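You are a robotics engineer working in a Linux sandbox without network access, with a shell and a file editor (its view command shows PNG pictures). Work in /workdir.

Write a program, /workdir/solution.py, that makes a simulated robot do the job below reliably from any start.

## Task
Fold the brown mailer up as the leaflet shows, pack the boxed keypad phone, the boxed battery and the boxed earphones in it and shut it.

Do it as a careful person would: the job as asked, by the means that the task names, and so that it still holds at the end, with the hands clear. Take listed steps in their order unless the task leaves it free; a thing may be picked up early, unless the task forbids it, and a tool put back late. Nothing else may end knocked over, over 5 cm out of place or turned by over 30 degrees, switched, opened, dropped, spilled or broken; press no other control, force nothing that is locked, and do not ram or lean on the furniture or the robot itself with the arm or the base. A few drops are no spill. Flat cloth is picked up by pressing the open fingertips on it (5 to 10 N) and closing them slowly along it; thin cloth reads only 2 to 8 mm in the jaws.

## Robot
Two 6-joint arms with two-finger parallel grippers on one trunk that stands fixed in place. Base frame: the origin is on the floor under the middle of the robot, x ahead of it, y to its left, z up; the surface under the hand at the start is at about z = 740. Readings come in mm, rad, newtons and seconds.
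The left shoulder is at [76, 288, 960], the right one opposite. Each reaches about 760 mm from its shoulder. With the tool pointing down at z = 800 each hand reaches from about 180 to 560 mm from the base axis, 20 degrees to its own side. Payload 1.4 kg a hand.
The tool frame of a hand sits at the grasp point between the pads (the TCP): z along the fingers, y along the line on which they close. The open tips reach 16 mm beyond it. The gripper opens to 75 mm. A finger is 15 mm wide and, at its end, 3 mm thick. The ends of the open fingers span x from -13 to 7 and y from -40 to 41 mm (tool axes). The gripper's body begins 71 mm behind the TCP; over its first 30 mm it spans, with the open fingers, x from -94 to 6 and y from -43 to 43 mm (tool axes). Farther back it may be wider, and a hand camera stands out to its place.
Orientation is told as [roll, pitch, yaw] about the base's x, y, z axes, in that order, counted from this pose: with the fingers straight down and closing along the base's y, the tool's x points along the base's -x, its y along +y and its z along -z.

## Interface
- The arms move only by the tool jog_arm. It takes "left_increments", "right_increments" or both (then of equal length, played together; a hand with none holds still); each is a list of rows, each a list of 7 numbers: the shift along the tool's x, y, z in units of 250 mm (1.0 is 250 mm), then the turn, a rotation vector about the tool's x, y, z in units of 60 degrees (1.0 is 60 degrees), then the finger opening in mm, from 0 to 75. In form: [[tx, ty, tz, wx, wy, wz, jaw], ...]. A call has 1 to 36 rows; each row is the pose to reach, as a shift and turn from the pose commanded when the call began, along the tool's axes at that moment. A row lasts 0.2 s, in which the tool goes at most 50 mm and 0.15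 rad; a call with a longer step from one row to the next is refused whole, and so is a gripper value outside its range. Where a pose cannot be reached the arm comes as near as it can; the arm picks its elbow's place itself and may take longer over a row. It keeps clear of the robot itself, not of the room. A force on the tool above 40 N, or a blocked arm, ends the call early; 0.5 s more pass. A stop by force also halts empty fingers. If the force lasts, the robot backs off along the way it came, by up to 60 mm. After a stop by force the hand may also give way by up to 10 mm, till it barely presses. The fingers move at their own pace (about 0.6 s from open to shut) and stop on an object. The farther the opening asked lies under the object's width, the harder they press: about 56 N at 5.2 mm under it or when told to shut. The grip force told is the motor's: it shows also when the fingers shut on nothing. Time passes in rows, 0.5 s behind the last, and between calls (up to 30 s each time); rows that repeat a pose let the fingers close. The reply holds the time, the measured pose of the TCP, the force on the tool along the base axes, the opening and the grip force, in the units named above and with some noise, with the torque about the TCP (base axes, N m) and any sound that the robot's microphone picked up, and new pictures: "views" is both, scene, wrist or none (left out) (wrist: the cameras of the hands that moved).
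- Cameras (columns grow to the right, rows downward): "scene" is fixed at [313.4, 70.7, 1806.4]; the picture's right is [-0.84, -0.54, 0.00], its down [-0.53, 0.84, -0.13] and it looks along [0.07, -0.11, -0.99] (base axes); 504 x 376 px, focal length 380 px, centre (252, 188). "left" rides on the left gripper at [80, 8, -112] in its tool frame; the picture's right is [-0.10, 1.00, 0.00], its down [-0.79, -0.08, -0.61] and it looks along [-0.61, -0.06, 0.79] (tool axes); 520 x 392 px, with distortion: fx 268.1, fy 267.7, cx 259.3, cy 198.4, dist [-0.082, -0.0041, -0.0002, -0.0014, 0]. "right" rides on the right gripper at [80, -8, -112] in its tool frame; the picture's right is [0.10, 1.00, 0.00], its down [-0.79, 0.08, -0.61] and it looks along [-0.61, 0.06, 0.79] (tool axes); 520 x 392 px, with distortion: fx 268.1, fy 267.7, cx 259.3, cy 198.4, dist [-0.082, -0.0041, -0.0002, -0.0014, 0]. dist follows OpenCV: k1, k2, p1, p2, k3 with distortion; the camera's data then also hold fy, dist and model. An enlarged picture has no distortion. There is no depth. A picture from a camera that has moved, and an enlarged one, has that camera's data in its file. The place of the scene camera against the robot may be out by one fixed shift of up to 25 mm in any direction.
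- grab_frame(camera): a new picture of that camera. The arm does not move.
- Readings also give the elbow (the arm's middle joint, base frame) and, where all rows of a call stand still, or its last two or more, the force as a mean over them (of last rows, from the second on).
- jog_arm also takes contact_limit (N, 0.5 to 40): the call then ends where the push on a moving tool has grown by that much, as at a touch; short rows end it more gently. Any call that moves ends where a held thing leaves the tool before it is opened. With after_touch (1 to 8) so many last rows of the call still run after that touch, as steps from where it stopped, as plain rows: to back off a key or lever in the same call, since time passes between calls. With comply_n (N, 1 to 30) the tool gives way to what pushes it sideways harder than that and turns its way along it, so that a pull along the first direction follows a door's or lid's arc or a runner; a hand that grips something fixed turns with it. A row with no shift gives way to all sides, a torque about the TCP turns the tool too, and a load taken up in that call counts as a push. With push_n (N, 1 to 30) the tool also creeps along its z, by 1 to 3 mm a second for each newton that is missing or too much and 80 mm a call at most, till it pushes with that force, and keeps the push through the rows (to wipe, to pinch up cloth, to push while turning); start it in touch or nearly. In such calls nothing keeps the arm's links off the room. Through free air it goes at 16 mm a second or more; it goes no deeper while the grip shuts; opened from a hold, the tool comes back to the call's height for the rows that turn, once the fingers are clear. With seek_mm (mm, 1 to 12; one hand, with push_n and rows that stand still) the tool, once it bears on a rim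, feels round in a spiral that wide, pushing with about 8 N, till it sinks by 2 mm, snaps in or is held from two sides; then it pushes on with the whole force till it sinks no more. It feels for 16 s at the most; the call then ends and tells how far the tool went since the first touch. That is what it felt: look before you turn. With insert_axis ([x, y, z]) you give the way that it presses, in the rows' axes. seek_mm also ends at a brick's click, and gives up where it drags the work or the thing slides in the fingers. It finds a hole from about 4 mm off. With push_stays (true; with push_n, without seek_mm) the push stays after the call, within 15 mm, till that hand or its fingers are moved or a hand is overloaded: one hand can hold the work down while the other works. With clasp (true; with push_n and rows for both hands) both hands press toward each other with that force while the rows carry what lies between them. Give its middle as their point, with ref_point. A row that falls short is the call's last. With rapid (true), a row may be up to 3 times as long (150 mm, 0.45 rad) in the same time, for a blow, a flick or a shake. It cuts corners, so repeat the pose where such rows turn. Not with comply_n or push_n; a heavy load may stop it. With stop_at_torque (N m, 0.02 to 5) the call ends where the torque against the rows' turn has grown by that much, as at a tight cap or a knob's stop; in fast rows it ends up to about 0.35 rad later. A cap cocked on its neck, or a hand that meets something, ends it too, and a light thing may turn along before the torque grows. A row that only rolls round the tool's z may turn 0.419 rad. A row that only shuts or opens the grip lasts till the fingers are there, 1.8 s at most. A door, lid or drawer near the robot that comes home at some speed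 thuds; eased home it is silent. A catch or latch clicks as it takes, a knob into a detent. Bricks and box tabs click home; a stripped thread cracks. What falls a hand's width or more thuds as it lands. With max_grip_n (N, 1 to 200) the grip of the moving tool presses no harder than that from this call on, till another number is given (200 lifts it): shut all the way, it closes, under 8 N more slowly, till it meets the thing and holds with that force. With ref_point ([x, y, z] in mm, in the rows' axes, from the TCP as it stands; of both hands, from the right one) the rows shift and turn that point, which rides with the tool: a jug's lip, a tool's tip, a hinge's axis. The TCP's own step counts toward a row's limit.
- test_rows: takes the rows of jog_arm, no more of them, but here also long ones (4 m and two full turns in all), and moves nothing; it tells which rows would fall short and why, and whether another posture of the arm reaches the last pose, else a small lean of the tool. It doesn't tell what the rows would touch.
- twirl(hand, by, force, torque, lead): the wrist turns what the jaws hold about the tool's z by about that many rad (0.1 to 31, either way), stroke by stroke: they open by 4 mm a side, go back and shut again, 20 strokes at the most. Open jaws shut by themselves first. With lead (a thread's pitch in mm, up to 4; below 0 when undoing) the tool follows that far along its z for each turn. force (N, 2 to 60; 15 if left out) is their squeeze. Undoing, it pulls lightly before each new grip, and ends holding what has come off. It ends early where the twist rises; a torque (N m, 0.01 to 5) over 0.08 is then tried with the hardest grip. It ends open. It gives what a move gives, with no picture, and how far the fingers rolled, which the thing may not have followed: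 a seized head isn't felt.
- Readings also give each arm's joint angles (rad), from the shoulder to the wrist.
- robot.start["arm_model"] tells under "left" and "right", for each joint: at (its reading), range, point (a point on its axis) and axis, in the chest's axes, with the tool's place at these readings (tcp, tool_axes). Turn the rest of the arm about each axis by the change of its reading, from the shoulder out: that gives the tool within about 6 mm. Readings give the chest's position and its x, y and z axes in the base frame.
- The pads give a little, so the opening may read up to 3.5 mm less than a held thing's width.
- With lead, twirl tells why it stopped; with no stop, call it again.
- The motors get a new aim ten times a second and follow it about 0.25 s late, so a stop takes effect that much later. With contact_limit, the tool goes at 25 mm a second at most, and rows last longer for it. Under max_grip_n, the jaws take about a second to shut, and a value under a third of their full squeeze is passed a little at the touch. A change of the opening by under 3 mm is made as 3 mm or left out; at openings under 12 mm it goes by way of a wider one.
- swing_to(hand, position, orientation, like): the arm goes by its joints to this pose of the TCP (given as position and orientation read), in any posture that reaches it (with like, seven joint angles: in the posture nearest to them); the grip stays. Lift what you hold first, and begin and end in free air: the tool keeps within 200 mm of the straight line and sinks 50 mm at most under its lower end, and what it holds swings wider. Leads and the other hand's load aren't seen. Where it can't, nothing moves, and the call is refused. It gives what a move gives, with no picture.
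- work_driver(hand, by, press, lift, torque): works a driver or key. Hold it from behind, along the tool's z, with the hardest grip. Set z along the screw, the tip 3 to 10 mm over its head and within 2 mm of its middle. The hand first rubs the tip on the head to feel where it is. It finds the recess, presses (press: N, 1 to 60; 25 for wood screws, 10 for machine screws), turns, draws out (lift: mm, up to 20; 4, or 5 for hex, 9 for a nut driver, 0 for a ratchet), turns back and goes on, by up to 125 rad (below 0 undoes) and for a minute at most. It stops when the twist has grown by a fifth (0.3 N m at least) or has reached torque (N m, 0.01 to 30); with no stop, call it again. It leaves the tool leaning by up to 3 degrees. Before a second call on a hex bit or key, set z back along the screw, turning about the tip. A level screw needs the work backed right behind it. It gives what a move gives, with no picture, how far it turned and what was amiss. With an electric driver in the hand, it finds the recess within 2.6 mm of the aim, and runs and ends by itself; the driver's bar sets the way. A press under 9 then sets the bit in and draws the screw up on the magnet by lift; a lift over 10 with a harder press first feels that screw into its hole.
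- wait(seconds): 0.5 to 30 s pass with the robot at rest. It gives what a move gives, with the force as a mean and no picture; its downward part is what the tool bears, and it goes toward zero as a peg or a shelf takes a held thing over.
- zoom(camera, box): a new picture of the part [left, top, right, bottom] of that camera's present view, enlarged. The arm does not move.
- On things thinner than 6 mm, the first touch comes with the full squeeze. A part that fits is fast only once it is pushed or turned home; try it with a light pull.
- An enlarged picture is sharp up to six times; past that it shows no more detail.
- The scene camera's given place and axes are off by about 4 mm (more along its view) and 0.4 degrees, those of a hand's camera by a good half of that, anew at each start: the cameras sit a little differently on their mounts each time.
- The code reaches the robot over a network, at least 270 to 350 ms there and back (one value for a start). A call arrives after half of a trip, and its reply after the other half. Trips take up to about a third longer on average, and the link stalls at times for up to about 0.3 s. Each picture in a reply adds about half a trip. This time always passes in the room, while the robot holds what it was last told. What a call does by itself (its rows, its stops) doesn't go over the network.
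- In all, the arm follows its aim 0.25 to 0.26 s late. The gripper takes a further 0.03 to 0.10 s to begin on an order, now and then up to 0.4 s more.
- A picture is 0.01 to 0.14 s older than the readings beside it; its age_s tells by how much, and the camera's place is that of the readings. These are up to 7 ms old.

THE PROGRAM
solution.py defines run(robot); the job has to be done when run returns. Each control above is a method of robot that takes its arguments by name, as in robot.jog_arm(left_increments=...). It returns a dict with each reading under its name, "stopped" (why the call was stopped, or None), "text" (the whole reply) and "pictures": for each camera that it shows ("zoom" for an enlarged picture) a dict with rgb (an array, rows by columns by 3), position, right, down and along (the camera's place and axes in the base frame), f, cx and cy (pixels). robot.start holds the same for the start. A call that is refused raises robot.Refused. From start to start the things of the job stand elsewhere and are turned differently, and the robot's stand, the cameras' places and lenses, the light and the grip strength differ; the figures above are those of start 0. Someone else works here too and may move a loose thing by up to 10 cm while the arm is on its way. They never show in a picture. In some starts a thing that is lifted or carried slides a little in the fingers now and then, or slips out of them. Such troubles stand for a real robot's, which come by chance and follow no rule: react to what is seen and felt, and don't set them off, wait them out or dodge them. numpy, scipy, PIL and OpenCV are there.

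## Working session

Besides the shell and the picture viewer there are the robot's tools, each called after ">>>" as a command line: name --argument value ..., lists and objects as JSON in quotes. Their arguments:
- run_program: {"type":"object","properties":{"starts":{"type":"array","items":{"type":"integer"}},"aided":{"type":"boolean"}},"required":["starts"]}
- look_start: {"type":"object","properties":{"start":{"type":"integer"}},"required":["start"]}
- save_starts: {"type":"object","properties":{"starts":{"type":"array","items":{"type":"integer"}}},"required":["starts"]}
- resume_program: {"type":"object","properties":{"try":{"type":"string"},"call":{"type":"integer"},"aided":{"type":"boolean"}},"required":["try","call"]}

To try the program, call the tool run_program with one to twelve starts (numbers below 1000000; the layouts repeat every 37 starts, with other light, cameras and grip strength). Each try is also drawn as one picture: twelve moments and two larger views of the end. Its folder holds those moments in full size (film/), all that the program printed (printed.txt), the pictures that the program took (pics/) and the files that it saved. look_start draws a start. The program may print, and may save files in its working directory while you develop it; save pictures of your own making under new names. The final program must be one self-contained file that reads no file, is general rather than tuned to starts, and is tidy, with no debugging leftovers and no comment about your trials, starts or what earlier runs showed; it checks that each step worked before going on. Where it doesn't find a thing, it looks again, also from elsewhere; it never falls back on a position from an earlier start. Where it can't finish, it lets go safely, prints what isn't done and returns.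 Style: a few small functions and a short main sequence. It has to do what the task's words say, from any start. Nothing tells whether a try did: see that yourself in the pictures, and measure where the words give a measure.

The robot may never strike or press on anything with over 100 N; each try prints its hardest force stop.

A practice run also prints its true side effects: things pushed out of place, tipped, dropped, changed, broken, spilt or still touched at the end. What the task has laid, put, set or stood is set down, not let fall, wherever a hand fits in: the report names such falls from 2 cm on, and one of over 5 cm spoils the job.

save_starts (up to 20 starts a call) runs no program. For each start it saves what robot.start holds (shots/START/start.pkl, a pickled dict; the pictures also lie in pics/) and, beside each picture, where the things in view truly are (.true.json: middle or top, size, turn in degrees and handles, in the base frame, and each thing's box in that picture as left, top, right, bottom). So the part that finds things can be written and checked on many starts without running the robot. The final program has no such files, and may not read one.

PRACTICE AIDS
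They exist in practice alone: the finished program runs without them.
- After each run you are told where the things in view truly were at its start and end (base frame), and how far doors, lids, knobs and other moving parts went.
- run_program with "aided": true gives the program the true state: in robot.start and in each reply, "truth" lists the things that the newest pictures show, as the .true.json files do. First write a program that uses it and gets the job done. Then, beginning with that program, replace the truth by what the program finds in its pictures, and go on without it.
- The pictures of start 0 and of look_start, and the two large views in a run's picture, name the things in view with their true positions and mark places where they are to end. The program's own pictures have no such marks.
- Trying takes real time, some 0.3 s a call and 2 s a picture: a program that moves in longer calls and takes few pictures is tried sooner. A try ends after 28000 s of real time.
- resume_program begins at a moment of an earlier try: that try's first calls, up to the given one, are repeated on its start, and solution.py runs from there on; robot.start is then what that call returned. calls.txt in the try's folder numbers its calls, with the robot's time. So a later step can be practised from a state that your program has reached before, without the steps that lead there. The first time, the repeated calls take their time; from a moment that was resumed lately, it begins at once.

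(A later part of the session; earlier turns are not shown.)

```bash
cd /workdir; cat src/d_see.py
```

```text
# ---------------------------------------------------------------- seeing

PANELS = list(OUTLINES)
FOLDS = PANELS[1:]
PATTERN = np.full((600, 600), -1, np.int8)                   # the flat blank, 1 px a mm: which panel is where
for number, outline in enumerate(OUTLINES.values()):
    cv2.fillPoly(PATTERN, [np.int32((outline + 300) * 16)], number, shift=4)


def border(outline, step=4):
    """Points along the sides of an outline, and the way out of it at each."""
    area = cv2.contourArea(np.float32(outline), True)
    points, ways = [], []
    for a, b in zip(outline, np.roll(outline, -1, 0)):
        along = unit(b - a)
        for s in np.arange(2.5, np.linalg.norm(b - a) - 2, step):
            points.append([*(a + s * along), CARD / 2])
            ways.append(np.sign(area) * np.array([along[1], -along[0], 0]))
    return np.array(points), np.array(ways)


BORDERS = [border(outline) for outline in OUTLINES.values()]


class View:
    """A picture. R and p are its camera's axes and place as now believed."""

    def __init__(self, picture, arm=None):
        self.lens, self.arm = picture, arm
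        self.R, self.p = np.c_[picture["right"], picture["down"], picture["along"]], np.array(picture["position"])
        self.told = self.R, self.p
        if arm:
            self.q = arm.q
            p, R, _, _ = forward(arm.side, arm.q)
            self.told = R.T @ self.R, R.T @ (self.p - p)
        self.rgb = cv2.GaussianBlur(np.float32(picture["rgb"]), (0, 0), 0.8) + 4
        red, blue = self.rgb[..., 0], self.rgb[..., 2]
        self.warmth, self.brown = np.log(red / blue), red - 0.85 * blue

    def pose(self, error):
        """The camera's axes and place, given the errors of its mount."""
        R, p = self.told
        R, p = rot(error[-3:]) @ R, p + error[-6:-3]
        if self.arm:
            place, tool, _, _ = forward(self.arm.side, self.q + error[:6])
            R, p = tool @ R, tool @ p + place + error[6:9]
        return R, p

    def project(self, points):
        """Rows and columns at which points of the room show."""
        lens = self.lens
        x, y, z = np.moveaxis((points - self.p) @ self.R, -1, 0)
        x, y = x / np.maximum(z, 1e-3), y / np.maximum(z, 1e-3)
        k1, k2, p1, p2, _ = lens.get("dist", np.zeros(5))
        r = np.minimum(x * x + y * y, 2.5)
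        gain = 1 + k1 * r + k2 * r * r
        column = (x * gain + 2 * p1 * x * y + p2 * (r + 2 * x * x)) * lens["f"] + lens["cx"] - 0.5
        row = (y * gain + 2 * p2 * x * y + p1 * (r + 2 * y * y)) * lens.get("fy", lens["f"]) + lens["cy"] - 0.5
        return row, column

    def ground(self, pixels, height):
        """Where the lines of sight through these pixels (column, row) come down to a height over the table."""
        lens = self.lens
        inner = np.array([[lens["f"], 0, lens["cx"] - 0.5], [0, lens.get("fy", lens["f"]), lens["cy"] - 0.5], [0, 0, 1]])
        flat = cv2.undistortPoints(np.float32(pixels), inner, np.float32(lens.get("dist", np.zeros(5))))[:, 0]
        rays = np.c_[flat, np.ones(len(flat))] @ self.R.T
        return np.float32(self.p[:2] + rays[:, :2] * (TABLE + height - self.p[2]) / np.minimum(rays[:, 2:], -0.05))

    def tints(self):
        """How much warmer, greener and lighter than the table top each pixel is."""
        red, green, blue = np.moveaxis(np.log(self.rgb), -1, 0)
        tints = [red - blue, green - (red + blue) / 2, (red + green + blue) / 3]
        seen = np.array([self.sample(tint, GRID[70:230:2, 100:350:2]).ravel() for tint in tints]).T
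        seen = seen[seen[:, 2] > np.nanpercentile(seen[:, 2], 90) - 0.9]
        table = np.median(seen[seen[:, 0] < np.percentile(seen[:, 0], 5) + 0.13], 0)
        return [tint - value for tint, value in zip(tints, table)]

    def sample(self, image, points):
        return map_coordinates(image, self.project(points), order=1, cval=np.nan)

    def edges(self, points, ways, reach):
        """How many `ways` (a pixel each) from each point the card ends and the table begins, else nan."""
        steps = np.arange(-reach - 4, reach + 4.1, 0.5)
        line = points[:, None] + steps[:, None] * ways[:, None]
        brown, warmth = self.sample(self.brown, line), self.sample(self.warmth, line)
        drop = brown[:, 4:-12] - brown[:, 12:-4]
        inside, beyond = warmth[:, 2:-14], np.minimum(warmth[:, 16:], warmth[:, 12:-4])
        drop[~((inside > 0.25) & (inside - beyond > 0.42) & (drop > 0.4 * brown[:, 2:-14]))] = 0
        best = np.argmax(drop * (1 - 0.3 * abs(steps[8:-8]) / reach), 1)
        near = best[:, None] + np.arange(3, 14)
        slope = np.maximum(np.take_along_axis(brown, near - 1, 1) - np.take_along_axis(brown, near + 1, 1), 0) ** 2
        found = (slope * steps[near]).sum(1) / (slope.sum(1) + 1e-9)
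        return np.where(drop.max(1) > 8, found, np.nan)


def silhouette(box, view):
    """Points of the room where the mailer should end in a view, a pixel's way outward there, and their panels."""
    world = yaw(box.heading)
    frames = [(world @ R, world @ p + box.place) for R, p in (box.frame(*panel) for panel in PANELS)]
    parts = []
    for number, ((R, p), (flat, out)) in enumerate(zip(frames, BORDERS)):
        points, out = flat @ R.T + p, out @ R.T
        facing = (view.p - points[0]) @ R[:, 2]
        points = points + np.sign(facing) * R[:, 2] * CARD / 2
        rays = points - view.p
        far = np.linalg.norm(rays, axis=1, keepdims=True)
        ways = np.cross(np.cross(out, R[:, 2]), rays)
        ways *= np.sign((ways * out).sum(1, keepdims=True)) * far / np.linalg.norm(ways, axis=1, keepdims=True) / view.lens["f"]
        keep = abs(facing) > 0.12 * far[:, 0]
        parts.append((points[keep], ways[keep], np.full(keep.sum(), number)))
    points, ways, owners = map(np.concatenate, zip(*parts))
    size = np.linalg.norm(ways, axis=1, keepdims=True)
    free = np.ones(len(points), bool)
    for number, (R, p) in enumerate(frames):
        eye = R.T @ (view.p - p)
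        for margin in (3.5, 7):
            rays = (points + ways * np.maximum(margin / size, margin) - view.p) @ R
            depth = (CARD / 2 - eye[2]) / (rays[:, 2] + 1e-9)
            x, y = np.clip(eye[:2] + depth[:, None] * rays[:, :2] + 300.5, 0, 599).astype(int).T
            free &= (PATTERN[y, x] != number) | (depth < 0) | (owners == number)
    return points[free], ways[free], owners[free]


def covered(box, view):
    """The pixels of a view that the mailer would cover."""
    mask = np.zeros(view.brown.shape, np.uint8)
    for panel, (flat, _) in zip(PANELS, BORDERS):
        R, p = box.frame(*panel)
        rows, columns = view.project((flat[::2] @ R.T + p) @ yaw(box.heading).T + box.place)
        cv2.fillPoly(mask, [np.int32(np.clip(np.c_[columns, rows], -2000, 2000))], 1)
    return mask > 0


def likeness(box, view):
    """For each pixel, from -1 to 1, how much it looks like the card that shows where the mailer is believed to be."""
    card = np.median(np.r_[0.45, view.warmth[covered(box, view) & (view.warmth > 0.25)]])
    return np.interp(view.warmth - card, [-0.55, -0.3, -0.16, -0.07, 0.15, 0.25], [-1, -0.1, -0.2, 1, 1, -0.5])


GRID = np.stack(np.meshgrid(np.arange(-100, 1100, 4.0), np.arange(-900, 900, 4.0), [TABLE], indexing="ij"), -1)[:, :, 0]


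def find_blank(view):
    """Place and heading at which a flat blank stands out best from the table in a view."""
    warmth = np.float32(np.clip(np.nan_to_num(view.sample(view.warmth, GRID)), -0.3, 0.7))
    around = np.stack(np.meshgrid(*[np.arange(-80, 81) * 4.0] * 2, [0], indexing="ij"), -1)[:, :, 0]
    best = (-np.inf,)
    for heading in range(-180, 180, 3):
        x, y, _ = np.moveaxis(np.clip(around @ yaw(heading) + 300.5, 0, 599).astype(int), -1, 0)
        card = np.uint8(PATTERN[y, x] >= 0)
        inner, outer = card - cv2.erode(card, np.ones((15, 15))), cv2.dilate(card, np.ones((11, 11))) - card
        kernel = card / card.sum() + inner / inner.sum() - 2.0 * outer / outer.sum()
        score = cv2.filter2D(warmth, -1, np.float32(kernel))[60:220, 100:350]
        i, j = np.unravel_index(score.argmax(), score.shape)
        best = max(best, (score[i, j], *GRID[i + 60, j + 100, :2], heading))
    return best[1:]


class Table:
    """The table top: a rectangle of known size, laid over what views show in its colour."""
    HALF = np.array([375, 500])

    def __init__(self, views):
        signs = []
        for view in views:
            warm = view.sample(view.tints()[0], GRID[::2, ::2])
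            signs.append(np.where(np.isnan(warm), 0, np.where(warm < 0.15, 1, -0.1)))
        signs, best = np.float32(np.max(signs, 0)), (-np.inf,)
        around = np.stack(np.meshgrid(*[np.arange(-78, 79) * 8.0] * 2, [0], indexing="ij"), -1)[:, :, 0]
        for heading in range(-90, 90):
            kernel = (abs(around @ yaw(heading))[..., :2] < self.HALF).all(2)
            score = cv2.filter2D(signs, -1, np.float32(kernel), borderType=cv2.BORDER_CONSTANT)
            i, j = np.unravel_index(score.argmax(), score.shape)
            best = max(best, (score[i, j], heading, 2 * i, 2 * j))
        self.heading, self.middle = best[1], GRID[best[2:]]

    def inside(self, points):
        """How far points lie from the nearest edge; below zero beyond it."""
        return self.margins(points).min(-1)

    def margins(self, points):
        """How far points lie from the long edges and from the ends."""
        return self.HALF - abs((points - self.middle) @ yaw(self.heading))[..., :2]


@dataclass
class Good:
    """A boxed good, the test of its colour, and where it was last seen."""
    name: str
    size: tuple
    coloured: callable
    place: np.ndarray = None
    heading: float = 0.0

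    def spot(self, view, table, height=0, slack=14):
        """Look for the good in a view, lying at a height over the table. True if a patch has its colour and size."""
        mask = cv2.morphologyEx(np.uint8(self.coloured(*view.tints())), cv2.MORPH_CLOSE, np.ones((5, 5)))
        found = []
        for contour in cv2.findContours(mask, cv2.RETR_EXTERNAL, cv2.CHAIN_APPROX_SIMPLE)[0]:
            hull = cv2.convexHull(contour)
            if cv2.contourArea(hull) < 100:
                continue
            foot, top = (cv2.convexHull(view.ground(hull, height + up)) for up in (0, self.size[2]))
            area, shared = cv2.intersectConvexConvex(foot, top)
            if area > 500:
                (x, y), sides, heading = cv2.minAreaRect(shared)
                misfit = abs(np.sort(sides)[::-1] - self.size[:2]).max() + 40 * (1 - area / np.prod(sides))
                if table.inside(np.array([x, y, 0])) > -10:
                    found.append((misfit, x, y, heading + 90 * (sides[0] < sides[1])))
        misfit, x, y, heading = min(found, default=(np.inf, 0, 0, 0))
        if misfit < slack:
            self.place, self.heading = np.array([x, y, TABLE + height]), heading
        return misfit < slack


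def goods():
    return [Good("phone", (124, 54, 19), lambda warm, green, light: (warm > 0.12) & (warm < 0.55) & (light + 2 * warm > 0.45) & (light > -0.1)),
            Good("battery", (68, 44, 16), lambda warm, green, light: warm + 0.35 * np.minimum(light + 0.3, 0) > 0.92),
            Good("earphones", (72, 46, 17), lambda warm, green, light: (green < -0.17) & (warm < 0.4))]


def carries(fold, panel):
    """Whether a panel moves when a crease is folded."""
    while panel[0] != "floor" and panel != fold:
        parent = CREASES[panel[0]][0]
        panel = parent, panel[1] * (parent in SIDED)
    return panel == fold


CARRIES = np.array([[carries(fold, panel) for fold in FOLDS] for panel in PANELS])
POSE, ANGLES, JITTER = np.arange(3), 3 + np.arange(len(FOLDS)), np.arange(-6, 0)
MOUNT = {"left": ANGLES[-1] + 1 + np.arange(15), "right": ANGLES[-1] + 16 + np.arange(15), "scene": np.arange(-12, -6)}
ARM_SPREAD = [0.03, 0.02, 0.02, 0.07, 0.04, 0.04, 8, 8, 4, 2, 2, 2, 0.006, 0.006, 0.006]


class Sight:
    """One filter for all that pictures tell: the mailer's place and creases, and the errors of arms and cameras."""

    def __init__(self, arms, box):
        self.arms, self.box = arms, box
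        spread = np.r_[25, 25, 3, np.zeros(len(FOLDS)), ARM_SPREAD, ARM_SPREAD, 15, 15, 15, 0.008, 0.008, 0.008, np.zeros(6)]
        self.state, self.doubt = np.zeros(len(spread)), np.diag(spread ** 2)

    def unsettle(self, index, spread):
        """Forget what was known of these parts of the state."""
        self.doubt[index, :] = self.doubt[:, index] = 0
        self.doubt[index, index] = np.square(spread)

    def gather(self):
        box = self.box
        return np.r_[box.place[:2], box.heading, [box.angle[fold] for fold in FOLDS], self.state[ANGLES[-1] + 1:-6], np.zeros(6)]

    def adopt(self, state, view=None):
        self.state = state
        self.box.place[:2], self.box.heading = state[:2], state[2]
        self.box.angle.update(zip(FOLDS, state[ANGLES]))
        for arm in self.arms.arm.values():
            arm.error = state[MOUNT[arm.name]]
        if view:
            R, p = view.pose(state[self.mount(view)])
            view.R, view.p = rot(state[-3:]) @ R, p + state[-6:-3]

    def mount(self, view):
        return MOUNT[view.arm.name if view.arm else "scene"]

    def slopes(self, view, points, ways, owners):
        """How many pixels each edge point moves outward as each part of the state grows."""
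        box, normal = self.box, ways / (ways ** 2).sum(1, keepdims=True)
        J = np.zeros((len(points), len(self.state)))
        J[:, :2], J[:, 2] = normal[:, :2], np.cross(points - box.place, normal)[:, 2] * np.pi / 180
        for n, (name, side) in enumerate(FOLDS):
            (R, p), (_, (x, y), (dx, dy)) = box.frame(name, side), CREASES[name]
            pivot = box.place + yaw(box.heading) @ (R @ [x, y * side, CARD / 2] + p)
            axis = yaw(box.heading) @ R @ [dy * side, -dx, 0]
            J[:, ANGLES[n]] = CARRIES[owners, n] * (np.cross(points - pivot, normal) @ axis) * np.pi / 180
        J[:, JITTER] = -np.c_[normal, np.cross(points - view.p, normal)]
        error = self.state[self.mount(view)]
        R0, p0 = view.pose(error)
        for index, nudge in zip(self.mount(view), np.eye(len(error)) * 1e-4):
            R, p = view.pose(error + nudge)
            J[:, index] = J[:, JITTER] @ np.r_[p - p0, rotvec(R @ R0.T)] / 1e-4
        return J

    def search(self, views, folds, strides=(12, 12, 6, 6, 3)):
        """Learn from views after the mailer may have shifted and these creases may stand anywhere in their ranges."""
        self.unsettle(POSE, [15, 15, 6])
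        angles = ANGLES[[FOLDS.index(fold) for fold in folds]]
        self.unsettle(angles, 8)
        state, expected, doubt = self.gather(), self.gather()[angles], self.doubt.copy()
        for view in views:
            self.adopt(state, view)
        cards = [likeness(self.box, view) for view in views]

        def score(state):
            self.adopt(state)
            agreement = sum(card[covered(self.box, view)].sum() for card, view in zip(cards, views))
            return agreement - 3 * np.minimum(abs(state[angles] - expected), 20).sum()
        moves = np.eye(len(state))
        for size in strides:
            for index, (low, high) in zip(angles, folds.values()):
                state = max((state + (angle - state[index]) * moves[index] for angle in np.arange(low, high + 1, 3.0)), key=score)
            for move in moves[POSE] * [[size], [size], [min(size / 2, 8)]]:
                state = max((state + steps * move for steps in (0, -1, 1, -2, 2)), key=score)
        self.adopt(state)
        for reach in (14, 6):
            self.doubt = doubt.copy()
            self.state[ANGLES[-1] + 1:] = state[ANGLES[-1] + 1:]
            seen = sum(self.fit(view, reach) for view in views)
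        return seen

    def fit(self, view, widest=45):
        """Learn from a view. Gives how many edge points agree with the mailer as it is then believed."""
        self.unsettle(JITTER, np.repeat([0.6, 0.003], 3))
        prior = self.gather()
        self.adopt(prior, view)
        reach, doubt = None, self.doubt
        for _ in range(12):
            points, ways, owners = silhouette(self.box, view)
            J = self.slopes(view, points, ways, owners)
            if reach is None:
                reach = min(2.5 * np.sqrt(np.percentile(((J @ doubt) * J).sum(1), 80)), widest)
            reach = max(int(reach), 3)
            miss = view.edges(points, ways, reach)
            J, miss = J[np.isfinite(miss)], miss[np.isfinite(miss)]
            target, left = miss + J @ (self.state - prior), miss
            for _ in range(4):
                scale = max(reach / 5, 0.8)
                weight = 1 / (1 + (left / scale) ** 2) ** 2 / scale ** 2
                doubt = np.linalg.solve(np.eye(len(prior)) + self.doubt @ (J.T * weight) @ J, self.doubt)
                change = doubt @ J.T @ (weight * target)
                left = target - J @ change
            self.adopt(prior + change, view)
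            if reach == 3 and np.linalg.norm(left - miss) <= 0.15 * np.sqrt(len(miss)):
                break
            reach *= 0.7
        self.doubt = (doubt + doubt.T) / 2
        return int((abs(left) < 1).sum())
```

```bash
cd /workdir; cat dev/harness.py dev/full.py dev/runner.py; cat dev/sec.sh dev/tr.py dev/vw.py dev/ed.py; cat dry
```

```text
# ======== practice harness
import pickle, sys, os
np.set_printoptions(precision=2,suppress=True,linewidth=200)
def say(*a): open('notes.txt','a').write(' '.join(map(str,a))+'\n')
def fmt(v,d=0): return '('+' '.join('%.*f'%(d,x) for x in v)+')'
import time, traceback
T0=time.time()
def why(e): return str(e)+' @'+' '.join('%s:%d'%(f.name,f.lineno) for f in traceback.extract_tb(e.__traceback__)[1:]) 
class Spy:
    def __init__(s,r,n=0): s._r=r; s.n=n; s.start=r.start; s.last=r.start; s.Refused=r.Refused; s.log=[]; s.pics=[]
    def __getattr__(s,k):
        def call(**a):
            if time.time()-T0>globals().get('LIMIT',5000): raise SystemExit
            r=s.last=getattr(s._r,k)(**a); s.n+=1
            for key in r:
                if 'reach' in key or 'sound' in key or 'heard' in key: say('  !',s.n,key[:22],str(r[key])[:110])
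            if r.get('stopped'): say('  STOP',s.n,r['stopped'][:100])
            s.log.append({**{x:r[x] for x in r if x!='pictures'},'n':s.n})
            if r.get('pictures'): pickle.dump({**r,'n':s.n},open('p%04d.pkl'%s.n,'wb'))
            return r
        return call
TN={'front wall':'front','back wall':'back','lid':'lid','tuck flap':'tuck','front ear':'front ear','back ear':'back ear','outer wall':'outer','wall top':'rim','inner wall':'inner','lid wing':'wing'}
def true_angles(r):
    out={}
    for t in r.get('truth') or []:
        if 'now' in t:
            w=t['name'].split()[2:]; s={'left':1,'right':-1}.get(w[0],0); out[TN[' '.join(w[abs(s):])],s]=t['now']
    return out
def true_pose(r):
    for t in r.get('truth') or []:
        if t['name']=='brown mailer': return np.array([*t['centre'][:2],TABLE]),(t['yaw']+270)%360-180,t['tilt']
def short(k): return ''.join(w[0] for w in k[0].split())+{0:k[0][1:3],1:'L',-1:'R'}[k[1]]
G={'seen':{}}
def note(tag,*sides,sync=False):
    if 'box' not in G: return
    r=G['spy'].last; arms,box=G['arms'],G['box']; T=true_angles(r); P=true_pose(r)
    ch=' '.join('%s=%g'%(short(k),v) for k,v in T.items() if abs(v-G['seen'].get(k,0))>.9); G['seen'].update(T)
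    m='' if not P or fmt(P[0][:2])+str(P[1:])==G.get('pose') else 'M%s h%d t%d'%(fmt(P[0][:2]),P[1],P[2])
    if P: G['pose']=fmt(P[0][:2])+str(P[1:])
    say(G['spy'].n,tag,*['%s%s F%s%s'%(NAME[s][0],fmt(box.local(s,arms[s].tip())),fmt(yaw(-box.heading)@arms[s].force()*[1,s,1],1),' w%.1f g%.0f'%(arms[s].width,arms[s].squeeze) if arms[s].aim.jaw or arms[s].width>1 else '') for s in sides],m,ch)
    if sync and P: box.place,box.heading=P[:2]; box.angle.update(T)
_search=Sight.search
def _s2(self,views,folds,*a):
    n=_search(self,views,folds,*a); T=true_angles(G['spy'].last); b=self.box; P=true_pose(G['spy'].last)
    say(G['spy'].n,' see',n,fmt(b.place[:2],1),'%.1f'%b.heading,'/%s %d'%(fmt(P[0][:2]),P[1]) if P else '',' '.join('%s=%.1f/%s'%(short(f),b.angle[f],T.get(f)) for f in folds)); return n
Sight.search=_s2
def checkpoint(name):
    say('   real %.0f'%(time.time()-T0))
    j=G['job']; a=j.arms; d={k:v for k,v in vars(j).items() if k not in('robot','arms','box','sight','scene','table','goods')}; d['_t']=vars(j.table); d['_g']=[(g.place,g.heading) for g in j.goods]
    pickle.dump(dict(n=G['spy'].n,arms={s:dict(command=a[s].command,error=a[s].error,aim=vars(a[s].aim)) for s in NAME},box=vars(j.box),sight=(j.sight.state,j.sight.doubt),scene=j.scene.lens,rest=d),open('ck_%s.pkl'%name,'wb')); say('== checkpoint',name,G['spy'].n,'t=%.0f'%G['spy'].last.get('time',0))
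def begin(robot,resume=None):
    spy=G['spy']=Spy(robot)
    if resume:
        import glob
        d=pickle.load(open(glob.glob('/workdir/runs/%s*/ck_%s.pkl'%resume)[0],'rb')); spy.n=d['n']
        j=Job.__new__(Job); j.robot=spy; j.arms=arms=Arms(spy); j.box=Mailer(0,0,0); vars(j.box).update(d['box']); j.scene=View(d['scene']); j.sight=Sight(arms,j.box); j.sight.state,j.sight.doubt=d['sight']; vars(j).update(d['rest'])
        j.goods=goods()
        if '_t' in d['rest']:
            j.table=Table.__new__(Table); vars(j.table).update(j._t)
            for g,v in zip(j.goods,j._g): g.place,g.heading=v
        else: j.table=Table([j.scene])
        for s in NAME: vars(arms[s]).update(d['arms'][s]); arms[s].aim=Aim(**d['arms'][s]['aim'])
    else: j=Job(spy)
    G.update(job=j,arms=j.arms,box=j.box); return j
def end():
    pickle.dump(G['spy'].log,open('log.pkl','wb'))
def variant(side): return int(abs(G['spy'].start['left_position'][0])*10+(side>0))%3

def main(job):
    for n,(name,*step) in enumerate(STEPS):
        if FIRST<=n<=LAST:
            say('##',n,name)
            if not achieve(job,*step):
                withdraw(job); raise Failed(name)
            checkpoint('s%d'%n)
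    print('DONE')
FIRST,LAST=0,99
RESUME=None
LIMIT=5400

def run(robot):
    job=begin(robot,RESUME)
    try: main(job)
    except SystemExit: print('aborted')
    except Failed as e: print('FAILED',e,G['spy'].n); say('FAILED',e)
    finally: end()
#!/bin/bash
# dev/sec.sh 064 37 6 [lines]: section 6 of the notes
sed -n "/^## $3 /,/^== checkpoint s$3 /p" /workdir/runs/$1_start$2/notes.txt | cut -c1-${5:-190} | head -${4:-60}
# python dev/tr.py RUN from to side panels... : tip in the TRUE box frame (uses the last checkpoint's arm errors)
import sys,glob,pickle,os
sys.path.insert(0,'/workdir/dev')
from dry import *
run=glob.glob('/workdir/runs/%s*'%sys.argv[1].replace(':','_start'))[0]; L=pickle.load(open(run+'/log.pkl','rb'))
a,b=map(int,sys.argv[2:4]); sides=[{'l':1,'r':-1}[c] for c in sys.argv[4]]
cks=sorted((pickle.load(open(f,'rb')) for f in glob.glob(run+'/ck_*.pkl')),key=lambda d:abs(d['n']-a)); ck=cks[0]
TN={'front wall':'front','back wall':'back','lid':'lid','tuck flap':'tuck','front ear':'front ear','back ear':'back ear','outer wall':'outer','wall top':'rim','inner wall':'inner','lid wing':'wing'}
def angles(r):
    out={}
    for t in r.get('truth') or []:
        if 'now' in t:
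            w=t['name'].split()[2:]; s={'left':1,'right':-1}.get(w[0],0); out[short((TN[' '.join(w[abs(s):])],s))]=t['now']
    return out
box=Mailer(0,0,0); vars(box).update(ck['box'])
for r in L:
    if a<=r['n']<=b and 'left_position' in r:
        s=''
        for side in sides:
            arm=Arm(side,r); arm.error=ck['arms'][side]['error']; arm.read(r,True)
            s+=' %s%s w%.0f'%(NAME[side][0],fmt(box.local(side,arm.tip())),arm.width)
        A=angles(r); M=[t for t in r.get('truth') or [] if t['name']=='brown mailer']
        print(r['n'],'%.0fs'%r['time'],s,' '.join('%s=%s'%(k,A.get(k)) for k in sys.argv[5:]),'M%s %d'%(fmt(M[0]['centre'][:2]),(M[0]['yaw']+270)%360-180) if M else '',r.get('heard') or '')
# python dev/vw.py RUN:START n1 n2 ... : montage of pictures (and warmth)
import sys,glob,pickle; sys.path.insert(0,'/workdir/dev')
from dry import *
run=glob.glob('/workdir/runs/%s*'%sys.argv[1].replace(':','_start'))[0]; ims=[]
for n in sys.argv[2:]:
    r=pickle.load(open(run+'/p%04d.pkl'%int(n),'rb'))
    for k,p in r['pictures'].items():
        im=cv2.resize(np.uint8(p['rgb']),(520,392)); cv2.putText(im,'%s %s'%(n,k),(5,20),0,.6,(255,255,0),2); ims.append(im)
while len(ims)%3: ims.append(0*ims[0])
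cv2.imwrite('/workdir/dev/a.png',np.vstack([np.hstack(ims[i:i+3]) for i in range(0,len(ims),3)])[...,::-1])
import re
def sub(f,a,b,n=1):
    f='/workdir/src/%s.py'%f if '/' not in f else f
    s=open(f).read(); assert s.count(a)>=1,(f,a); open(f,'w').write(s.replace(a,b) if n==0 else s.replace(a,b,n))
def fn(f,name,new):
    f='/workdir/src/%s.py'%f if '/' not in f else f
    s=open(f).read(); m=re.search(r'^def %s\(.*?(?=^\S|\Z)'%name,s,re.S|re.M); assert m,name
    tail='\n\n\n' if m.end()<len(s) else '\n'
    open(f,'w').write(s[:m.start()]+(new.strip('\n')+tail if new else '')+s[m.end():])
A,B,C,D,J,F,G,H,I,M='a_kin b_arm c_box d_see e_job f_fold g_sides h_goods i_lid j_main'.split()
#!/usr/bin/env python
import sys; sys.path.insert(0,'/workdir/dev')
from dry import *
checkpoint=lambda n:None
true_angles=lambda r:{}
import builtins,dry as _d; _d.checkpoint=checkpoint
exec(compile(open('/workdir/dev/%s.py'%sys.argv[1]).read(),'x','exec'))
o=dict(a.split('=') for a in sys.argv[2:])
box=Mailer(*eval(o.get('at','440,18,-3.9')))
box.angle.update(globals().get('ASSUME',{}))
arms=DryArms(box)
PEAK={}; CAMS=[]
def EXPECT(s,f,r):
    if s.box.angle[f]>75: return s.box.angle[f]
    pk=max([a[2][f] for a in s.arms.all]); return max(np.interp(pk,[0,8,14,37,64,125,160,172],[0,0,3,14,26,66,86,92]),0) if pk>s.box.angle[f] else s.box.angle[f]
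class DrySight:
    def __getattr__(s,k): return lambda *a,**k:300
class DryJob(Job):
    def __init__(s): s.arms=arms; s.box=box; s.sight=DrySight(); s.scene=None
    def look(s,ways): s.move(ways); return 500
    def move(s,ways,step=40,**k): s.arms.move(ways,step)
    def follow(s,ways,*a,**k): s.arms.move(ways,9); return True
    def measure(s,ways,folds): s.move(ways); s.box.angle.update({f:EXPECT(s,f,r) for f,r in folds.items()}); s.arms.state=dict(s.box.angle); CAMS.extend(camview(s.box,k,w[-1]) for k,w in ways.items() if 'cam' in o)
    def overview(s,*a): return None
    def views(s,ways): s.move(ways); CAMS.extend(camview(s.box,k,w[-1]) for k,w in list(ways.items())[:1] if 'cam' in o); return [None]
job=DryJob()
def fake_goods(job,k):
    import pickle,json
    job.table=Table([View(pickle.load(open(f'/workdir/shots/{k}/start.pkl','rb'))['pictures']['scene'])]); job.goods=goods()
    T={t['name'].split()[-1]:t for t in json.load(open(f'/workdir/shots/{k}/pics/000_scene.true.json'))['things']}
    for g in job.goods: g.place=np.r_[T[g.name]['centre'][:2],TABLE]; g.heading=T[g.name]['yaw']; g.misfit=0
    def seen(job,g,v,h=0):
        job.arms[1].width=job.arms[-1].width=g.size[1]-2
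        if h: g.place=job.box.place.copy()
        return True
    _d.seen_in=seen
    return T
if 'PRE' in globals(): PRE(job)
globals()[o.get('f','main')](job)
for k,rec,_ in arms.out:
    if rec: print(k,*[t for v,t in rec.values()])
print('rows',arms.rowcount,'aims',len(arms.all))
if 'show' in o: arms.show(eval(o['show']+','),**({'views':eval(o['views'])} if 'views' in o else {}),scale=float(o.get('scale',.8)))
if 'cam' in o: mont(CAMS,'/workdir/dev/a.png',4)
```

```bash
cd /workdir; dev/sec.sh 066 44 2 70 200; echo ------; dev/sec.sh 066 93 2 70 200
```

```text
## 2 raising the back wall
52  see 503 (389.9 -0.1) 1.9 /(396 -1) 2 bac=-0.1/None
59  see 198 (391.6 0.1) 1.7 /(396 -2) 2 beL=7.9/8.9
66  see 203 (391.5 -0.5) 1.5 /(397 -2) 2 beL=31.1/32.5
70 3 l(109 94 8) F(0.4 -3.7 3.4) w75.1 g1 M(398 -2) h1 t0 beL=40.1 bac=6.4
84 pried l(83 90 45) F(-0.6 -0.2 0.8) w75.1 g0 M(399 -3) h0 t0 beL=92 bac=0
86  see 200 (393.7 -1.8) -0.2 /(399 -3) 0 bac=-0.0/0.0 beL=91.8/56.8
90 3 l(118 87 31) F(0.4 -3.3 -0.3) w75.1 g0 M(400 -3) h-1 t0 beL=102
108 pried l(86 90 46) F(-0.3 -0.2 0.5) w75.1 g0 M(401 -3) h-1 t0 beL=95.2
110  see 212 (395.1 -2.0) -0.8 /(401 -3) -1 bac=-0.0/0.0 beL=99.2/61.8
114 3 l(118 83 34) F(0.6 -2.5 -0.3) w74.5 g0  beL=110.4
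131 pried l(83 90 44) F(-0.6 0.0 0.0) w74.5 g0  beL=97.5
133  see 210 (395.6 -1.7) -0.9 /(401 -3) -1 bac=0.1/0.0 beL=96.4/65.1
137 3 l(118 84 32) F(0.5 -2.6 0.3) w75.1 g0  beL=109.1
155 pried l(84 90 45) F(-0.2 -0.5 0.5) w75.1 g0  beL=96.3
157  see 212 (396.0 -1.7) -1.2 /(402 -3) -1 bac=-0.1/0.0 beL=99.0/65.8
161 3 l(118 82 35) F(0.4 -2.1 0.6) w74.8 g0 M(402 -3) h-1 t0 beL=111.1
178 pried l(83 90 45) F(-0.4 -0.0 1.0) w74.8 g0 M(402 -2) h-1 t0 beL=98.1
180  see 212 (396.4 -1.6) -1.2 /(402 -2) -1 bac=-0.0/0.0 beL=98.0/65.9
182  see 505 (395.9 -0.9) -1.2 /(402 -2) -1 bac=-0.1/None
186 3 l(118 82 33) F(0.2 -1.9 -0.1) w75.1 g0  beL=110.7
204 pried l(86 91 44) F(-0.7 0.1 1.1) w75.1 g0  beL=96.3
206  see 210 (396.6 -1.5) -1.4 /(402 -2) -1 bac=0.1/0.0 beL=96.6/66.3
210 3 l(117 81 35) F(-0.5 -0.8 0.5) w74.8 g0  beL=114.7
230 pried l(85 90 45) F(-0.8 0.7 1.1) w74.8 g0 M(403 -2) h-1 t0 beL=97.6
232  see 212 (397.0 -1.5) -1.5 /(403 -2) -1 bac=0.0/0.0 beL=98.8/67.3
236 3 l(118 81 35) F(-0.1 -1.3 0.1) w74.8 g0  beL=112.4
253 pried l(86 89 46) F(-0.7 0.4 0.7) w74.8 g0  beL=97.1
255  see 211 (397.9 -1.4) -1.8 /(403 -2) -1 bac=-0.0/0.0 beL=97.0/67.4
259 3 l(116 81 34) F(-0.3 -1.0 0.5) w75.1 g0 M(403 -2) h-2 t0 beL=115
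277 pried l(86 89 46) F(-0.5 -0.0 0.4) w74.8 g0 M(404 -2) h-2 t0 beL=97.1
279  see 210 (398.1 -1.2) -1.9 /(404 -2) -2 bac=0.1/0.0 beL=96.5/67.4
283 3 l(116 84 29) F(-0.7 -1.3 2.0) w74.8 g0  beL=110.4
299 pried l(85 90 45) F(-0.6 -0.3 0.4) w75.1 g0 M(405 -2) h-2 t0 beL=95.4
301  see 211 (399.0 -1.6) -2.4 /(405 -2) -2 bac=0.1/0.0 beL=96.2/67.5
303  see 504 (398.7 -0.8) -2.3 /(405 -2) -2 bac=-0.1/None
307 3 l(117 83 33) F(0.1 -1.8 0.7) w75.1 g0  beL=110.6
323 pried l(83 90 45) F(-0.7 0.2 0.7) w75.1 g0  beL=96.1
325  see 209 (399.9 -1.3) -2.5 /(405 -2) -2 bac=0.1/0.0 beL=96.0/67.6
329 3 l(116 85 27) F(0.3 -2.2 1.5) w74.8 g0 M(406 -2) h-3 t0 beL=110.1
346 pried l(85 89 47) F(-0.1 0.0 0.7) w74.8 g0  beL=97.6
348  see 211 (400.4 -1.8) -3.0 /(406 -2) -3 bac=0.1/0.0 beL=96.6/67.6
352 3 l(116 88 27) F(0.7 -3.3 0.8) w74.8 g0 M(407 -3) h-4 t0 beL=103.1
369 pried l(84 90 47) F(0.0 -0.2 -0.0) w74.8 g0  beL=96.6
371  see 211 (401.7 -2.0) -3.9 /(407 -3) -4 bac=0.1/0.0 beL=97.0/67.6
375 3 l(115 82 32) F(0.2 -1.5 1.1) w74.8 g0 M(408 -3) h-4 t0 beL=114.2
394 pried l(84 89 47) F(-0.3 0.7 0.3) w74.8 g0  beL=97.8
396  see 208 (402.7 -2.2) -4.3 /(408 -3) -4 bac=0.1/0.0 beL=96.2/67.8
400 3 l(116 84 26) F(-0.4 -1.6 0.5) w75.1 g0 M(409 -3) h-4 t0 beL=114.1
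417 pried l(84 90 46) F(-0.4 0.1 0.7) w75.1 g0  beL=97.3
419  see 212 (403.6 -2.0) -4.7 /(409 -3) -4 bac=0.1/0.0 beL=96.6/67.9
421  see 503 (403.0 -1.2) -4.6 /(409 -3) -4 bac=-0.0/None
424  see 504 (402.3 -7.8) -0.2 /(409 -9) 0 bac=-0.0/None
428 3 l(118 83 34) F(0.3 -2.3 0.3) w74.8 g0 M(409 -9) h0 t0 beL=109.3
445 pried l(84 90 45) F(-0.5 -0.1 0.7) w74.8 g0  beL=94.8
447  see 208 (403.5 -8.2) -0.3 /(409 -9) 0 bac=0.1/0.0 beL=95.7/67.9
451 3 l(117 83 30) F(-0.3 -1.5 1.0) w75.1 g0  beL=111.7
468 pried l(84 90 47) F(-0.1 -0.1 0.3) w75.1 g0  beL=96.2
470  see 205 (403.8 -8.9) -0.8 /(409 -9) 0 bac=0.2/0.0 beL=95.4/68.2
474 3 l(116 81 32) F(-0.3 -1.2 0.7) w74.8 g0 M(410 -10) h-1 t0 beL=114.9
493 pried l(86 90 45) F(-0.6 0.2 1.3) w74.8 g0 M(410 -9) h-1 t0 beL=97.1
495  see 206 (404.7 -8.4) -1.0 /(410 -9) -1 bac=0.1/0.0 beL=95.4/68.4
499 3 l(118 83 29) F(-0.7 -1.0 1.5) w74.8 g0 M(411 -10) h-1 t0 beL=112.3
518 pried l(86 91 44) F(-0.3 -0.6 0.2) w74.8 g0  beL=95.6
520  see 208 (405.2 -9.0) -1.4 /(411 -10) -1 bac=0.1/0.0 beL=95.7/68.4
524 3 l(120 85 28) F(-1.2 -1.3 1.8) w75.1 g0 M(412 -10) h-2 t0 beL=107.6
543 pried l(86 89 45) F(-0.3 -0.1 0.8) w75.1 g0  beL=96.9
545  see 208 (406.4 -9.3) -2.1 /(412 -10) -2 bac=0.1/0.0 beL=95.9/68.4
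547  see 504 (405.7 -8.5) -2.0 /(412 -10) -2 bac=0.0/None
551 3 l(117 81 33) F(-0.5 -0.9 0.7) w75.1 g0  beL=114.2
------
## 2 raising the back wall
41  see 439 (399.3 -7.1) -2.2 /(395 -8) -3 bac=-0.2/None
48  see 197 (400.8 -6.6) -2.2 /(395 -8) -3 beL=10.9/11.7
52 3 l(108 94 9) F(0.8 -4.1 3.2) w74.9 g0 M(396 -8) h-3 t0 beL=30.8 bac=6.1
61 pried l(84 90 46) F(-4.3 -4.9 5.5) w74.9 g0 M(397 -8) h-4 t0 beL=23.1 bac=63.5
63  see 172 (402.4 -7.8) -3.5 /(397 -8) -4 bac=25.3/25.2 beL=13.2/14.5
69 55 l(142 109 94) F(-1.0 -1.4 0.9) r(-30 27 4) F(2.2 -0.3 -15.7) M(397 -9) h-4 t0 wL=10.5 beL=14.5 bac=48.2 lid=2.8
72 75 l(103 108 123) F(-1.4 -1.9 0.1) r(-30 27 6) F(2.8 -0.7 -14.8) M(397 -9) h-4 t4 wL=11.4 bac=61.5 lid=5.1
75 95 l(51 107 126) F(-1.0 -1.0 -0.6) r(-30 27 5) F(3.2 -0.9 -11.9) M(397 -9) h-4 t0 wL=7 bac=90.6
79 122 l(-2 109 110) F(-1.7 -1.0 -1.8) r(-29 26 7) F(2.8 -0.6 -9.7) M(398 -9) h-4 t1 wL=9.2 bac=116.2 lid=7.8 oR=1.3 oL=-5.3 rL=3.7
81  see 143 (402.0 -8.2) -3.9 /(398 -9) -4 bac=54.7/54.7 beL=10.7/12.9 beR=-1.1/-0.2
86 75 l(98 107 120) F(-1.6 -0.2 -0.1) r(9 159 2) F(0.9 -2.8 -14.5)  wL=3 lid=0.9 oL=-0
89 95 l(56 108 125) F(-0.9 -0.9 -0.6) r(9 159 2) F(0.9 -2.7 -14.4) M(397 -8) h-4 t0 oR=-0.1
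93 122 l(-3 108 108) F(-1.5 -0.4 -0.6) r(9 154 2) F(0.9 -1.4 -13.4) M(371 -4) h5 t0 rL=1.1
97 132 l(1 69 71) F(-1.3 -0.2 -0.5) r(9 153 2) F(0.9 -1.2 -13.2) M(363 -4) h8 t0 wL=1.4 bac=100
100 142 l(15 30 35) F(-0.8 -1.0 -1.9) r(8 153 2) F(0.9 -1.1 -13.2) M(362 -4) h8 t0 bac=98.3
103 155 l(7 32 25) F(-0.7 -0.4 0.9) r(10 152 2) F(0.7 -0.7 -12.8) M(351 -5) h12 t0 bac=95.9
106 170 l(5 32 11) F(-0.8 -0.2 1.3) r(10 151 2) F(0.6 -0.5 -12.8) M(341 -7) h15 t1 bac=91.2
108  see 150 (343.6 -7.4) 16.5 /(339 -7) 16 bac=55.0/54.7 beL=10.8/12.7 beR=-1.2/-0.3
113 75 l(96 108 119) F(-0.5 -0.8 0.1) r(9 159 2) F(1.1 -3.1 -15.3) M(339 -7) h16 t1 wL=2.9 lid=0.9
116 95 l(57 108 127) F(-0.8 -0.8 -0.3) r(9 159 2) F(1.0 -3.0 -15.2) M(337 -7) h17 t0 oR=-0.1 lid=1.9
120 122 l(-4 108 109) F(-1.2 -0.8 -0.9) r(9 153 2) F(0.8 -1.7 -14.4) M(312 -11) h26 t0 
124 132 l(3 67 73) F(-1.6 -0.3 -1.5) r(9 152 3) F(0.8 -1.6 -14.2) M(309 -12) h27 t0 wL=1.5 bac=103.2 oL=-1.6
127 142 l(15 34 37) F(-1.4 -1.2 -2.6) r(9 152 2) F(0.7 -1.4 -14.1) M(305 -13) h28 t0 bac=99.5 lid=1.2
131 155 l(7 32 27) F(-0.7 -0.4 1.1) r(8 150 3) F(0.7 -1.0 -13.8) M(295 -16) h32 t1 bac=98.1
134 170 l(4 33 12) F(-0.7 -0.0 1.5) r(8 149 3) F(0.7 -0.8 -13.7) M(289 -19) h34 t0 bac=95.9
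136  see 48 (325.5 -13.6) 23.6 /(285 -21) 36 bac=45.4/54.7 beL=29.9/12.6 beR=-12.8/-0.3
  ! 138 heard thud
142 75 l(97 108 120) F(-0.1 -0.6 -0.0) r(-77 39 -29) F(-0.4 -0.0 1.5) M(248 -155) h-102 t147 
145 95 l(53 109 126) F(0.1 -1.5 -0.3) r(-66 37 -23) F(-0.7 0.1 1.7)  
149 122 l(-1 107 109) F(-0.3 -1.1 -0.6) r(-58 34 -20) F(-0.4 -0.0 0.8)  
151  see 3 (336.9 -93.7) 14.4 /(248 -155) -102 bac=15.0/None beL=40.0/None beR=-50.0/None
151 TROUBLE the mailer is not where it was @raise_wall:1043 push_back:1004 measure:705 l(-51 264 168) F(0.1 0.3 0.2) r(-58 -32 -25) F(-0.1 0.0 -1.2)  
161  see 11 (120.7 -280.7) 49.8 /(248 -155) -102 
161 found 11 (120.7 -280.7) 49.8  
161 TROUBLE the mailer is not to be found @find_again:816 l(562 279 161) F(0.0 0.2 -0.4) r(60 145 160) F(-0.1 0.0 0.4)  
171  see 11 (120.8 -280.5) 49.8 /(249 -155) -102 
171 found 11 (120.8 -280.5) 49.8 M(249 -155) h-102 t147 
171 TROUBLE the mailer is not to be found @find_again:816 l(562 280 162) F(0.0 -0.0 -1.6) r(58 146 160) F(-0.1 0.1 0.1)  
181  see 11 (120.5 -280.1) 49.7 /(249 -155) -102 
181 found 11 (120.5 -280.1) 49.7  
181 TROUBLE the mailer is not to be found @find_again:816 l(563 280 161) F(-0.1 -0.1 -1.0) r(59 147 161) F(-0.1 -0.1 -1.1)  
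191  see 14 (118.2 -279.0) 49.1 /(249 -155) -102 
191 found 14 (118.2 -279.0) 49.1  
191 TROUBLE the mailer is not to be found @find_again:816 l(560 284 161) F(-0.1 -0.1 -1.0) r(61 148 160) F(-0.0 -0.0 -0.1)  
201  see 13 (118.1 -279.1) 49.1 /(249 -155) -102 
201 found 13 (118.1 -279.1) 49.1  
201 TROUBLE the mailer is not to be found @find_again:816 l(558 284 162) F(-0.0 0.0 -1.5) r(62 146 160) F(-0.1 0.1 -0.3)  
211  see 15 (118.0 -279.2) 49.1 /(249 -155) -102 
211 found 15 (118.0 -279.2) 49.1  
211 TROUBLE the mailer is not to be found @find_again:816 l(560 284 161) F(-0.1 -0.0 -1.3) r(61 148 162) F(-0.1 -0.0 -1.5)  
221  see 14 (118.0 -279.0) 49.0 /(249 -155) -102 
221 found 14 (118.0 -279.0) 49.0  
221 TROUBLE the mailer is not to be found @find_again:816 l(560 286 161) F(-0.1 -0.2 -1.1) r(62 147 161) F(-0.1 0.2 -0.7)  
FAILED raising the back wall
```

```bash
cd /workdir; sed -n '/^## 9 /,$p' runs/066_start48/notes.txt | cut -c1-220 | head -50; grep -h "TROUBLE" runs/066_start*/notes.txt | cut -c1-260
```

```text
## 9 packing the battery
525  see 451 (413.5 -10.9) 0.6 /(413 -15) 1 
527 hover battery (423 -333 740) 180 True  
528 grip r(6 324 14) F(0.8 -0.3 -2.4)  
530  see 467 (413.6 -10.1) 0.7 /(413 -15) 1 
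532 hover battery (423 -333 740) 180 False  
534  see 438 (414.5 -9.7) 0.9 /(413 -15) 1 
536 share 0.00  
538 share 0.00  
  STOP 542 stopped in row 7 (right hand): the arm was blocked; the commanded pose is now the measured one
542 TROUBLE an arm met something unforeseen @pack:1421 shelve:1350 draw_near:1288 move:669 l(-139 341 159) F(0.0 0.0 0.0) w75.1 g0 r(-52 367 92) F(0.0 -0.0 0.0)  
  STOP 548 stopped in row 6 (right hand): the arm was blocked; the commanded pose is now the measured one
552  see 230 (413.7 -12.4) 0.4 /(413 -15) 1 
552 found 230 (413.7 -12.4) 0.4  
  STOP 553 stopped in row 6 (right hand): the force on the tool passed its limit at 40 N (the readings are from
553 TROUBLE an arm met something unforeseen @pack:1421 shelve:1350 draw_near:1288 move:669 l(-142 343 160) F(0.0 0.0 0.0) r(-64 365 101) F(0.0 -0.0 0.0)  
563  see 229 (412.5 -13.1) 0.2 /(413 -15) 1 
563 found 229 (412.5 -13.1) 0.2  
  STOP 564 stopped in row 7 (right hand): the arm was blocked; the commanded pose is now the measured one
564 TROUBLE an arm met something unforeseen @pack:1421 shelve:1350 draw_near:1288 move:669 l(-143 345 159) F(0.0 0.0 0.0) r(-51 364 92) F(0.0 -0.0 0.0)  
574  see 226 (410.4 -11.1) 1.0 /(413 -15) 1 
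574 found 226 (410.4 -11.1) 1.0  
  STOP 575 stopped in row 7 (right hand): the arm was blocked; the commanded pose is now the measured one
575 TROUBLE an arm met something unforeseen @pack:1421 shelve:1350 draw_near:1288 move:669 l(-134 343 160) F(0.0 0.0 0.0) r(-40 367 72) F(0.0 -0.0 0.0)  
585  see 320 (398.9 -12.4) 0.5 /(413 -15) 1 
585 found 320 (398.9 -12.4) 0.5  
  STOP 586 stopped in row 6 (right hand): the force on the tool passed its limit at 40 N (the readings are from
586 TROUBLE an arm met something unforeseen @pack:1421 shelve:1350 draw_near:1288 move:669 l(-128 343 162) F(0.0 0.0 0.0) r(-50 365 97) F(0.0 -0.0 0.0)  
596  see 347 (403.5 -12.0) 0.5 /(413 -15) 1 
596 found 347 (403.5 -12.0) 0.5  
  STOP 597 stopped in row 6 (right hand): the force on the tool passed its limit at 40 N (the readings are from
597 TROUBLE an arm met something unforeseen @pack:1421 shelve:1350 draw_near:1288 move:669 l(-131 343 160) F(0.0 0.0 0.0) r(-61 364 101) F(0.0 -0.0 0.0)  
FAILED packing the battery
81 TROUBLE the mailer does not slide to the work place @lay_out:1518 place_blank:829 l(-143 342 161) F(0.0 0.2 -0.7) r(-102 314 160) F(-0.1 0.2 0.0)  
142 TROUBLE an arm met something unforeseen @raise_wall:1043 push_back:997 move:669 l(152 198 60) F(0.0 0.0 0.0) r(-22 20 31) F(0.0 -0.0 0.0)  beL=17.5 bac=25
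422 TROUBLE an arm met something unforeseen @fold_side:1222 roll_side:1136 move:669 l(-58 50 38) F(0.0 0.0 0.0) w2.3 g60 r(-19 243 68) F(0.0 -0.0 0.0) M(428 -16) h-1 t0 iR=0.9 rR=17.3 oR=18
449 TROUBLE an arm met something unforeseen @fold_side:1222 roll_side:1136 move:669 l(-57 46 40) F(0.0 0.0 0.0) w2.3 g60 r(25 233 74) F(0.0 -0.0 0.0) M(427 -17) h-1 t1 
514 TROUBLE a finger is caught @fold_side:1222 roll_side:1144 follow:691 l(-60 46 37) F(0.0 -1.3 -12.0) w2.3 g60 r(-15 49 67) F(6.6 -4.9 -20.4) w45.5 g0 M(425 -16) h0 t0 iR=5.1 rR=85
410 TROUBLE an arm met something unforeseen @fold_side:1222 roll_side:1136 move:669 l(-59 47 40) F(0.0 0.0 0.0) w2.4 g58 r(-19 244 75) F(0.0 -0.0 0.0) M(421 -11) h0 t0 iR=1 rR=0.9 bac=88.4
435 TROUBLE an arm met something unforeseen @fold_side:1222 roll_side:1136 move:669 l(-58 47 39) F(0.0 0.0 0.0) w2.4 g58 r(-0 236 75) F(0.0 -0.0 0.0) M(419 -13) h0 t1 
542 TROUBLE an arm met something unforeseen @pack:1421 shelve:1350 draw_near:1288 move:669 l(-139 341 159) F(0.0 0.0 0.0) w75.1 g0 r(-52 367 92) F(0.0 -0.0 0.0)  
553 TROUBLE an arm met something unforeseen @pack:1421 shelve:1350 draw_near:1288 move:669 l(-142 343 160) F(0.0 0.0 0.0) r(-64 365 101) F(0.0 -0.0 0.0)  
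564 TROUBLE an arm met something unforeseen @pack:1421 shelve:1350 draw_near:1288 move:669 l(-143 345 159) F(0.0 0.0 0.0) r(-51 364 92) F(0.0 -0.0 0.0)  
575 TROUBLE an arm met something unforeseen @pack:1421 shelve:1350 draw_near:1288 move:669 l(-134 343 160) F(0.0 0.0 0.0) r(-40 367 72) F(0.0 -0.0 0.0)  
586 TROUBLE an arm met something unforeseen @pack:1421 shelve:1350 draw_near:1288 move:669 l(-128 343 162) F(0.0 0.0 0.0) r(-50 365 97) F(0.0 -0.0 0.0)  
597 TROUBLE an arm met something unforeseen @pack:1421 shelve:1350 draw_near:1288 move:669 l(-131 343 160) F(0.0 0.0 0.0) r(-61 364 101) F(0.0 -0.0 0.0)  
151 TROUBLE the mailer is not where it was @raise_wall:1043 push_back:1004 measure:705 l(-51 264 168) F(0.1 0.3 0.2) r(-58 -32 -25) F(-0.1 0.0 -1.2)  
161 TROUBLE the mailer is not to be found @find_again:816 l(562 279 161) F(0.0 0.2 -0.4) r(60 145 160) F(-0.1 0.0 0.4)  
171 TROUBLE the mailer is not to be found @find_again:816 l(562 280 162) F(0.0 -0.0 -1.6) r(58 146 160) F(-0.1 0.1 0.1)  
181 TROUBLE the mailer is not to be found @find_again:816 l(563 280 161) F(-0.1 -0.1 -1.0) r(59 147 161) F(-0.1 -0.1 -1.1)  
191 TROUBLE the mailer is not to be found @find_again:816 l(560 284 161) F(-0.1 -0.1 -1.0) r(61 148 160) F(-0.0 -0.0 -0.1)  
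201 TROUBLE the mailer is not to be found @find_again:816 l(558 284 162) F(-0.0 0.0 -1.5) r(62 146 160) F(-0.1 0.1 -0.3)  
211 TROUBLE the mailer is not to be found @find_again:816 l(560 284 161) F(-0.1 -0.0 -1.3) r(61 148 162) F(-0.1 -0.0 -1.5)  
221 TROUBLE the mailer is not to be found @find_again:816 l(560 286 161) F(-0.1 -0.2 -1.1) r(62 147 161) F(-0.1 0.2 -0.7)  
```

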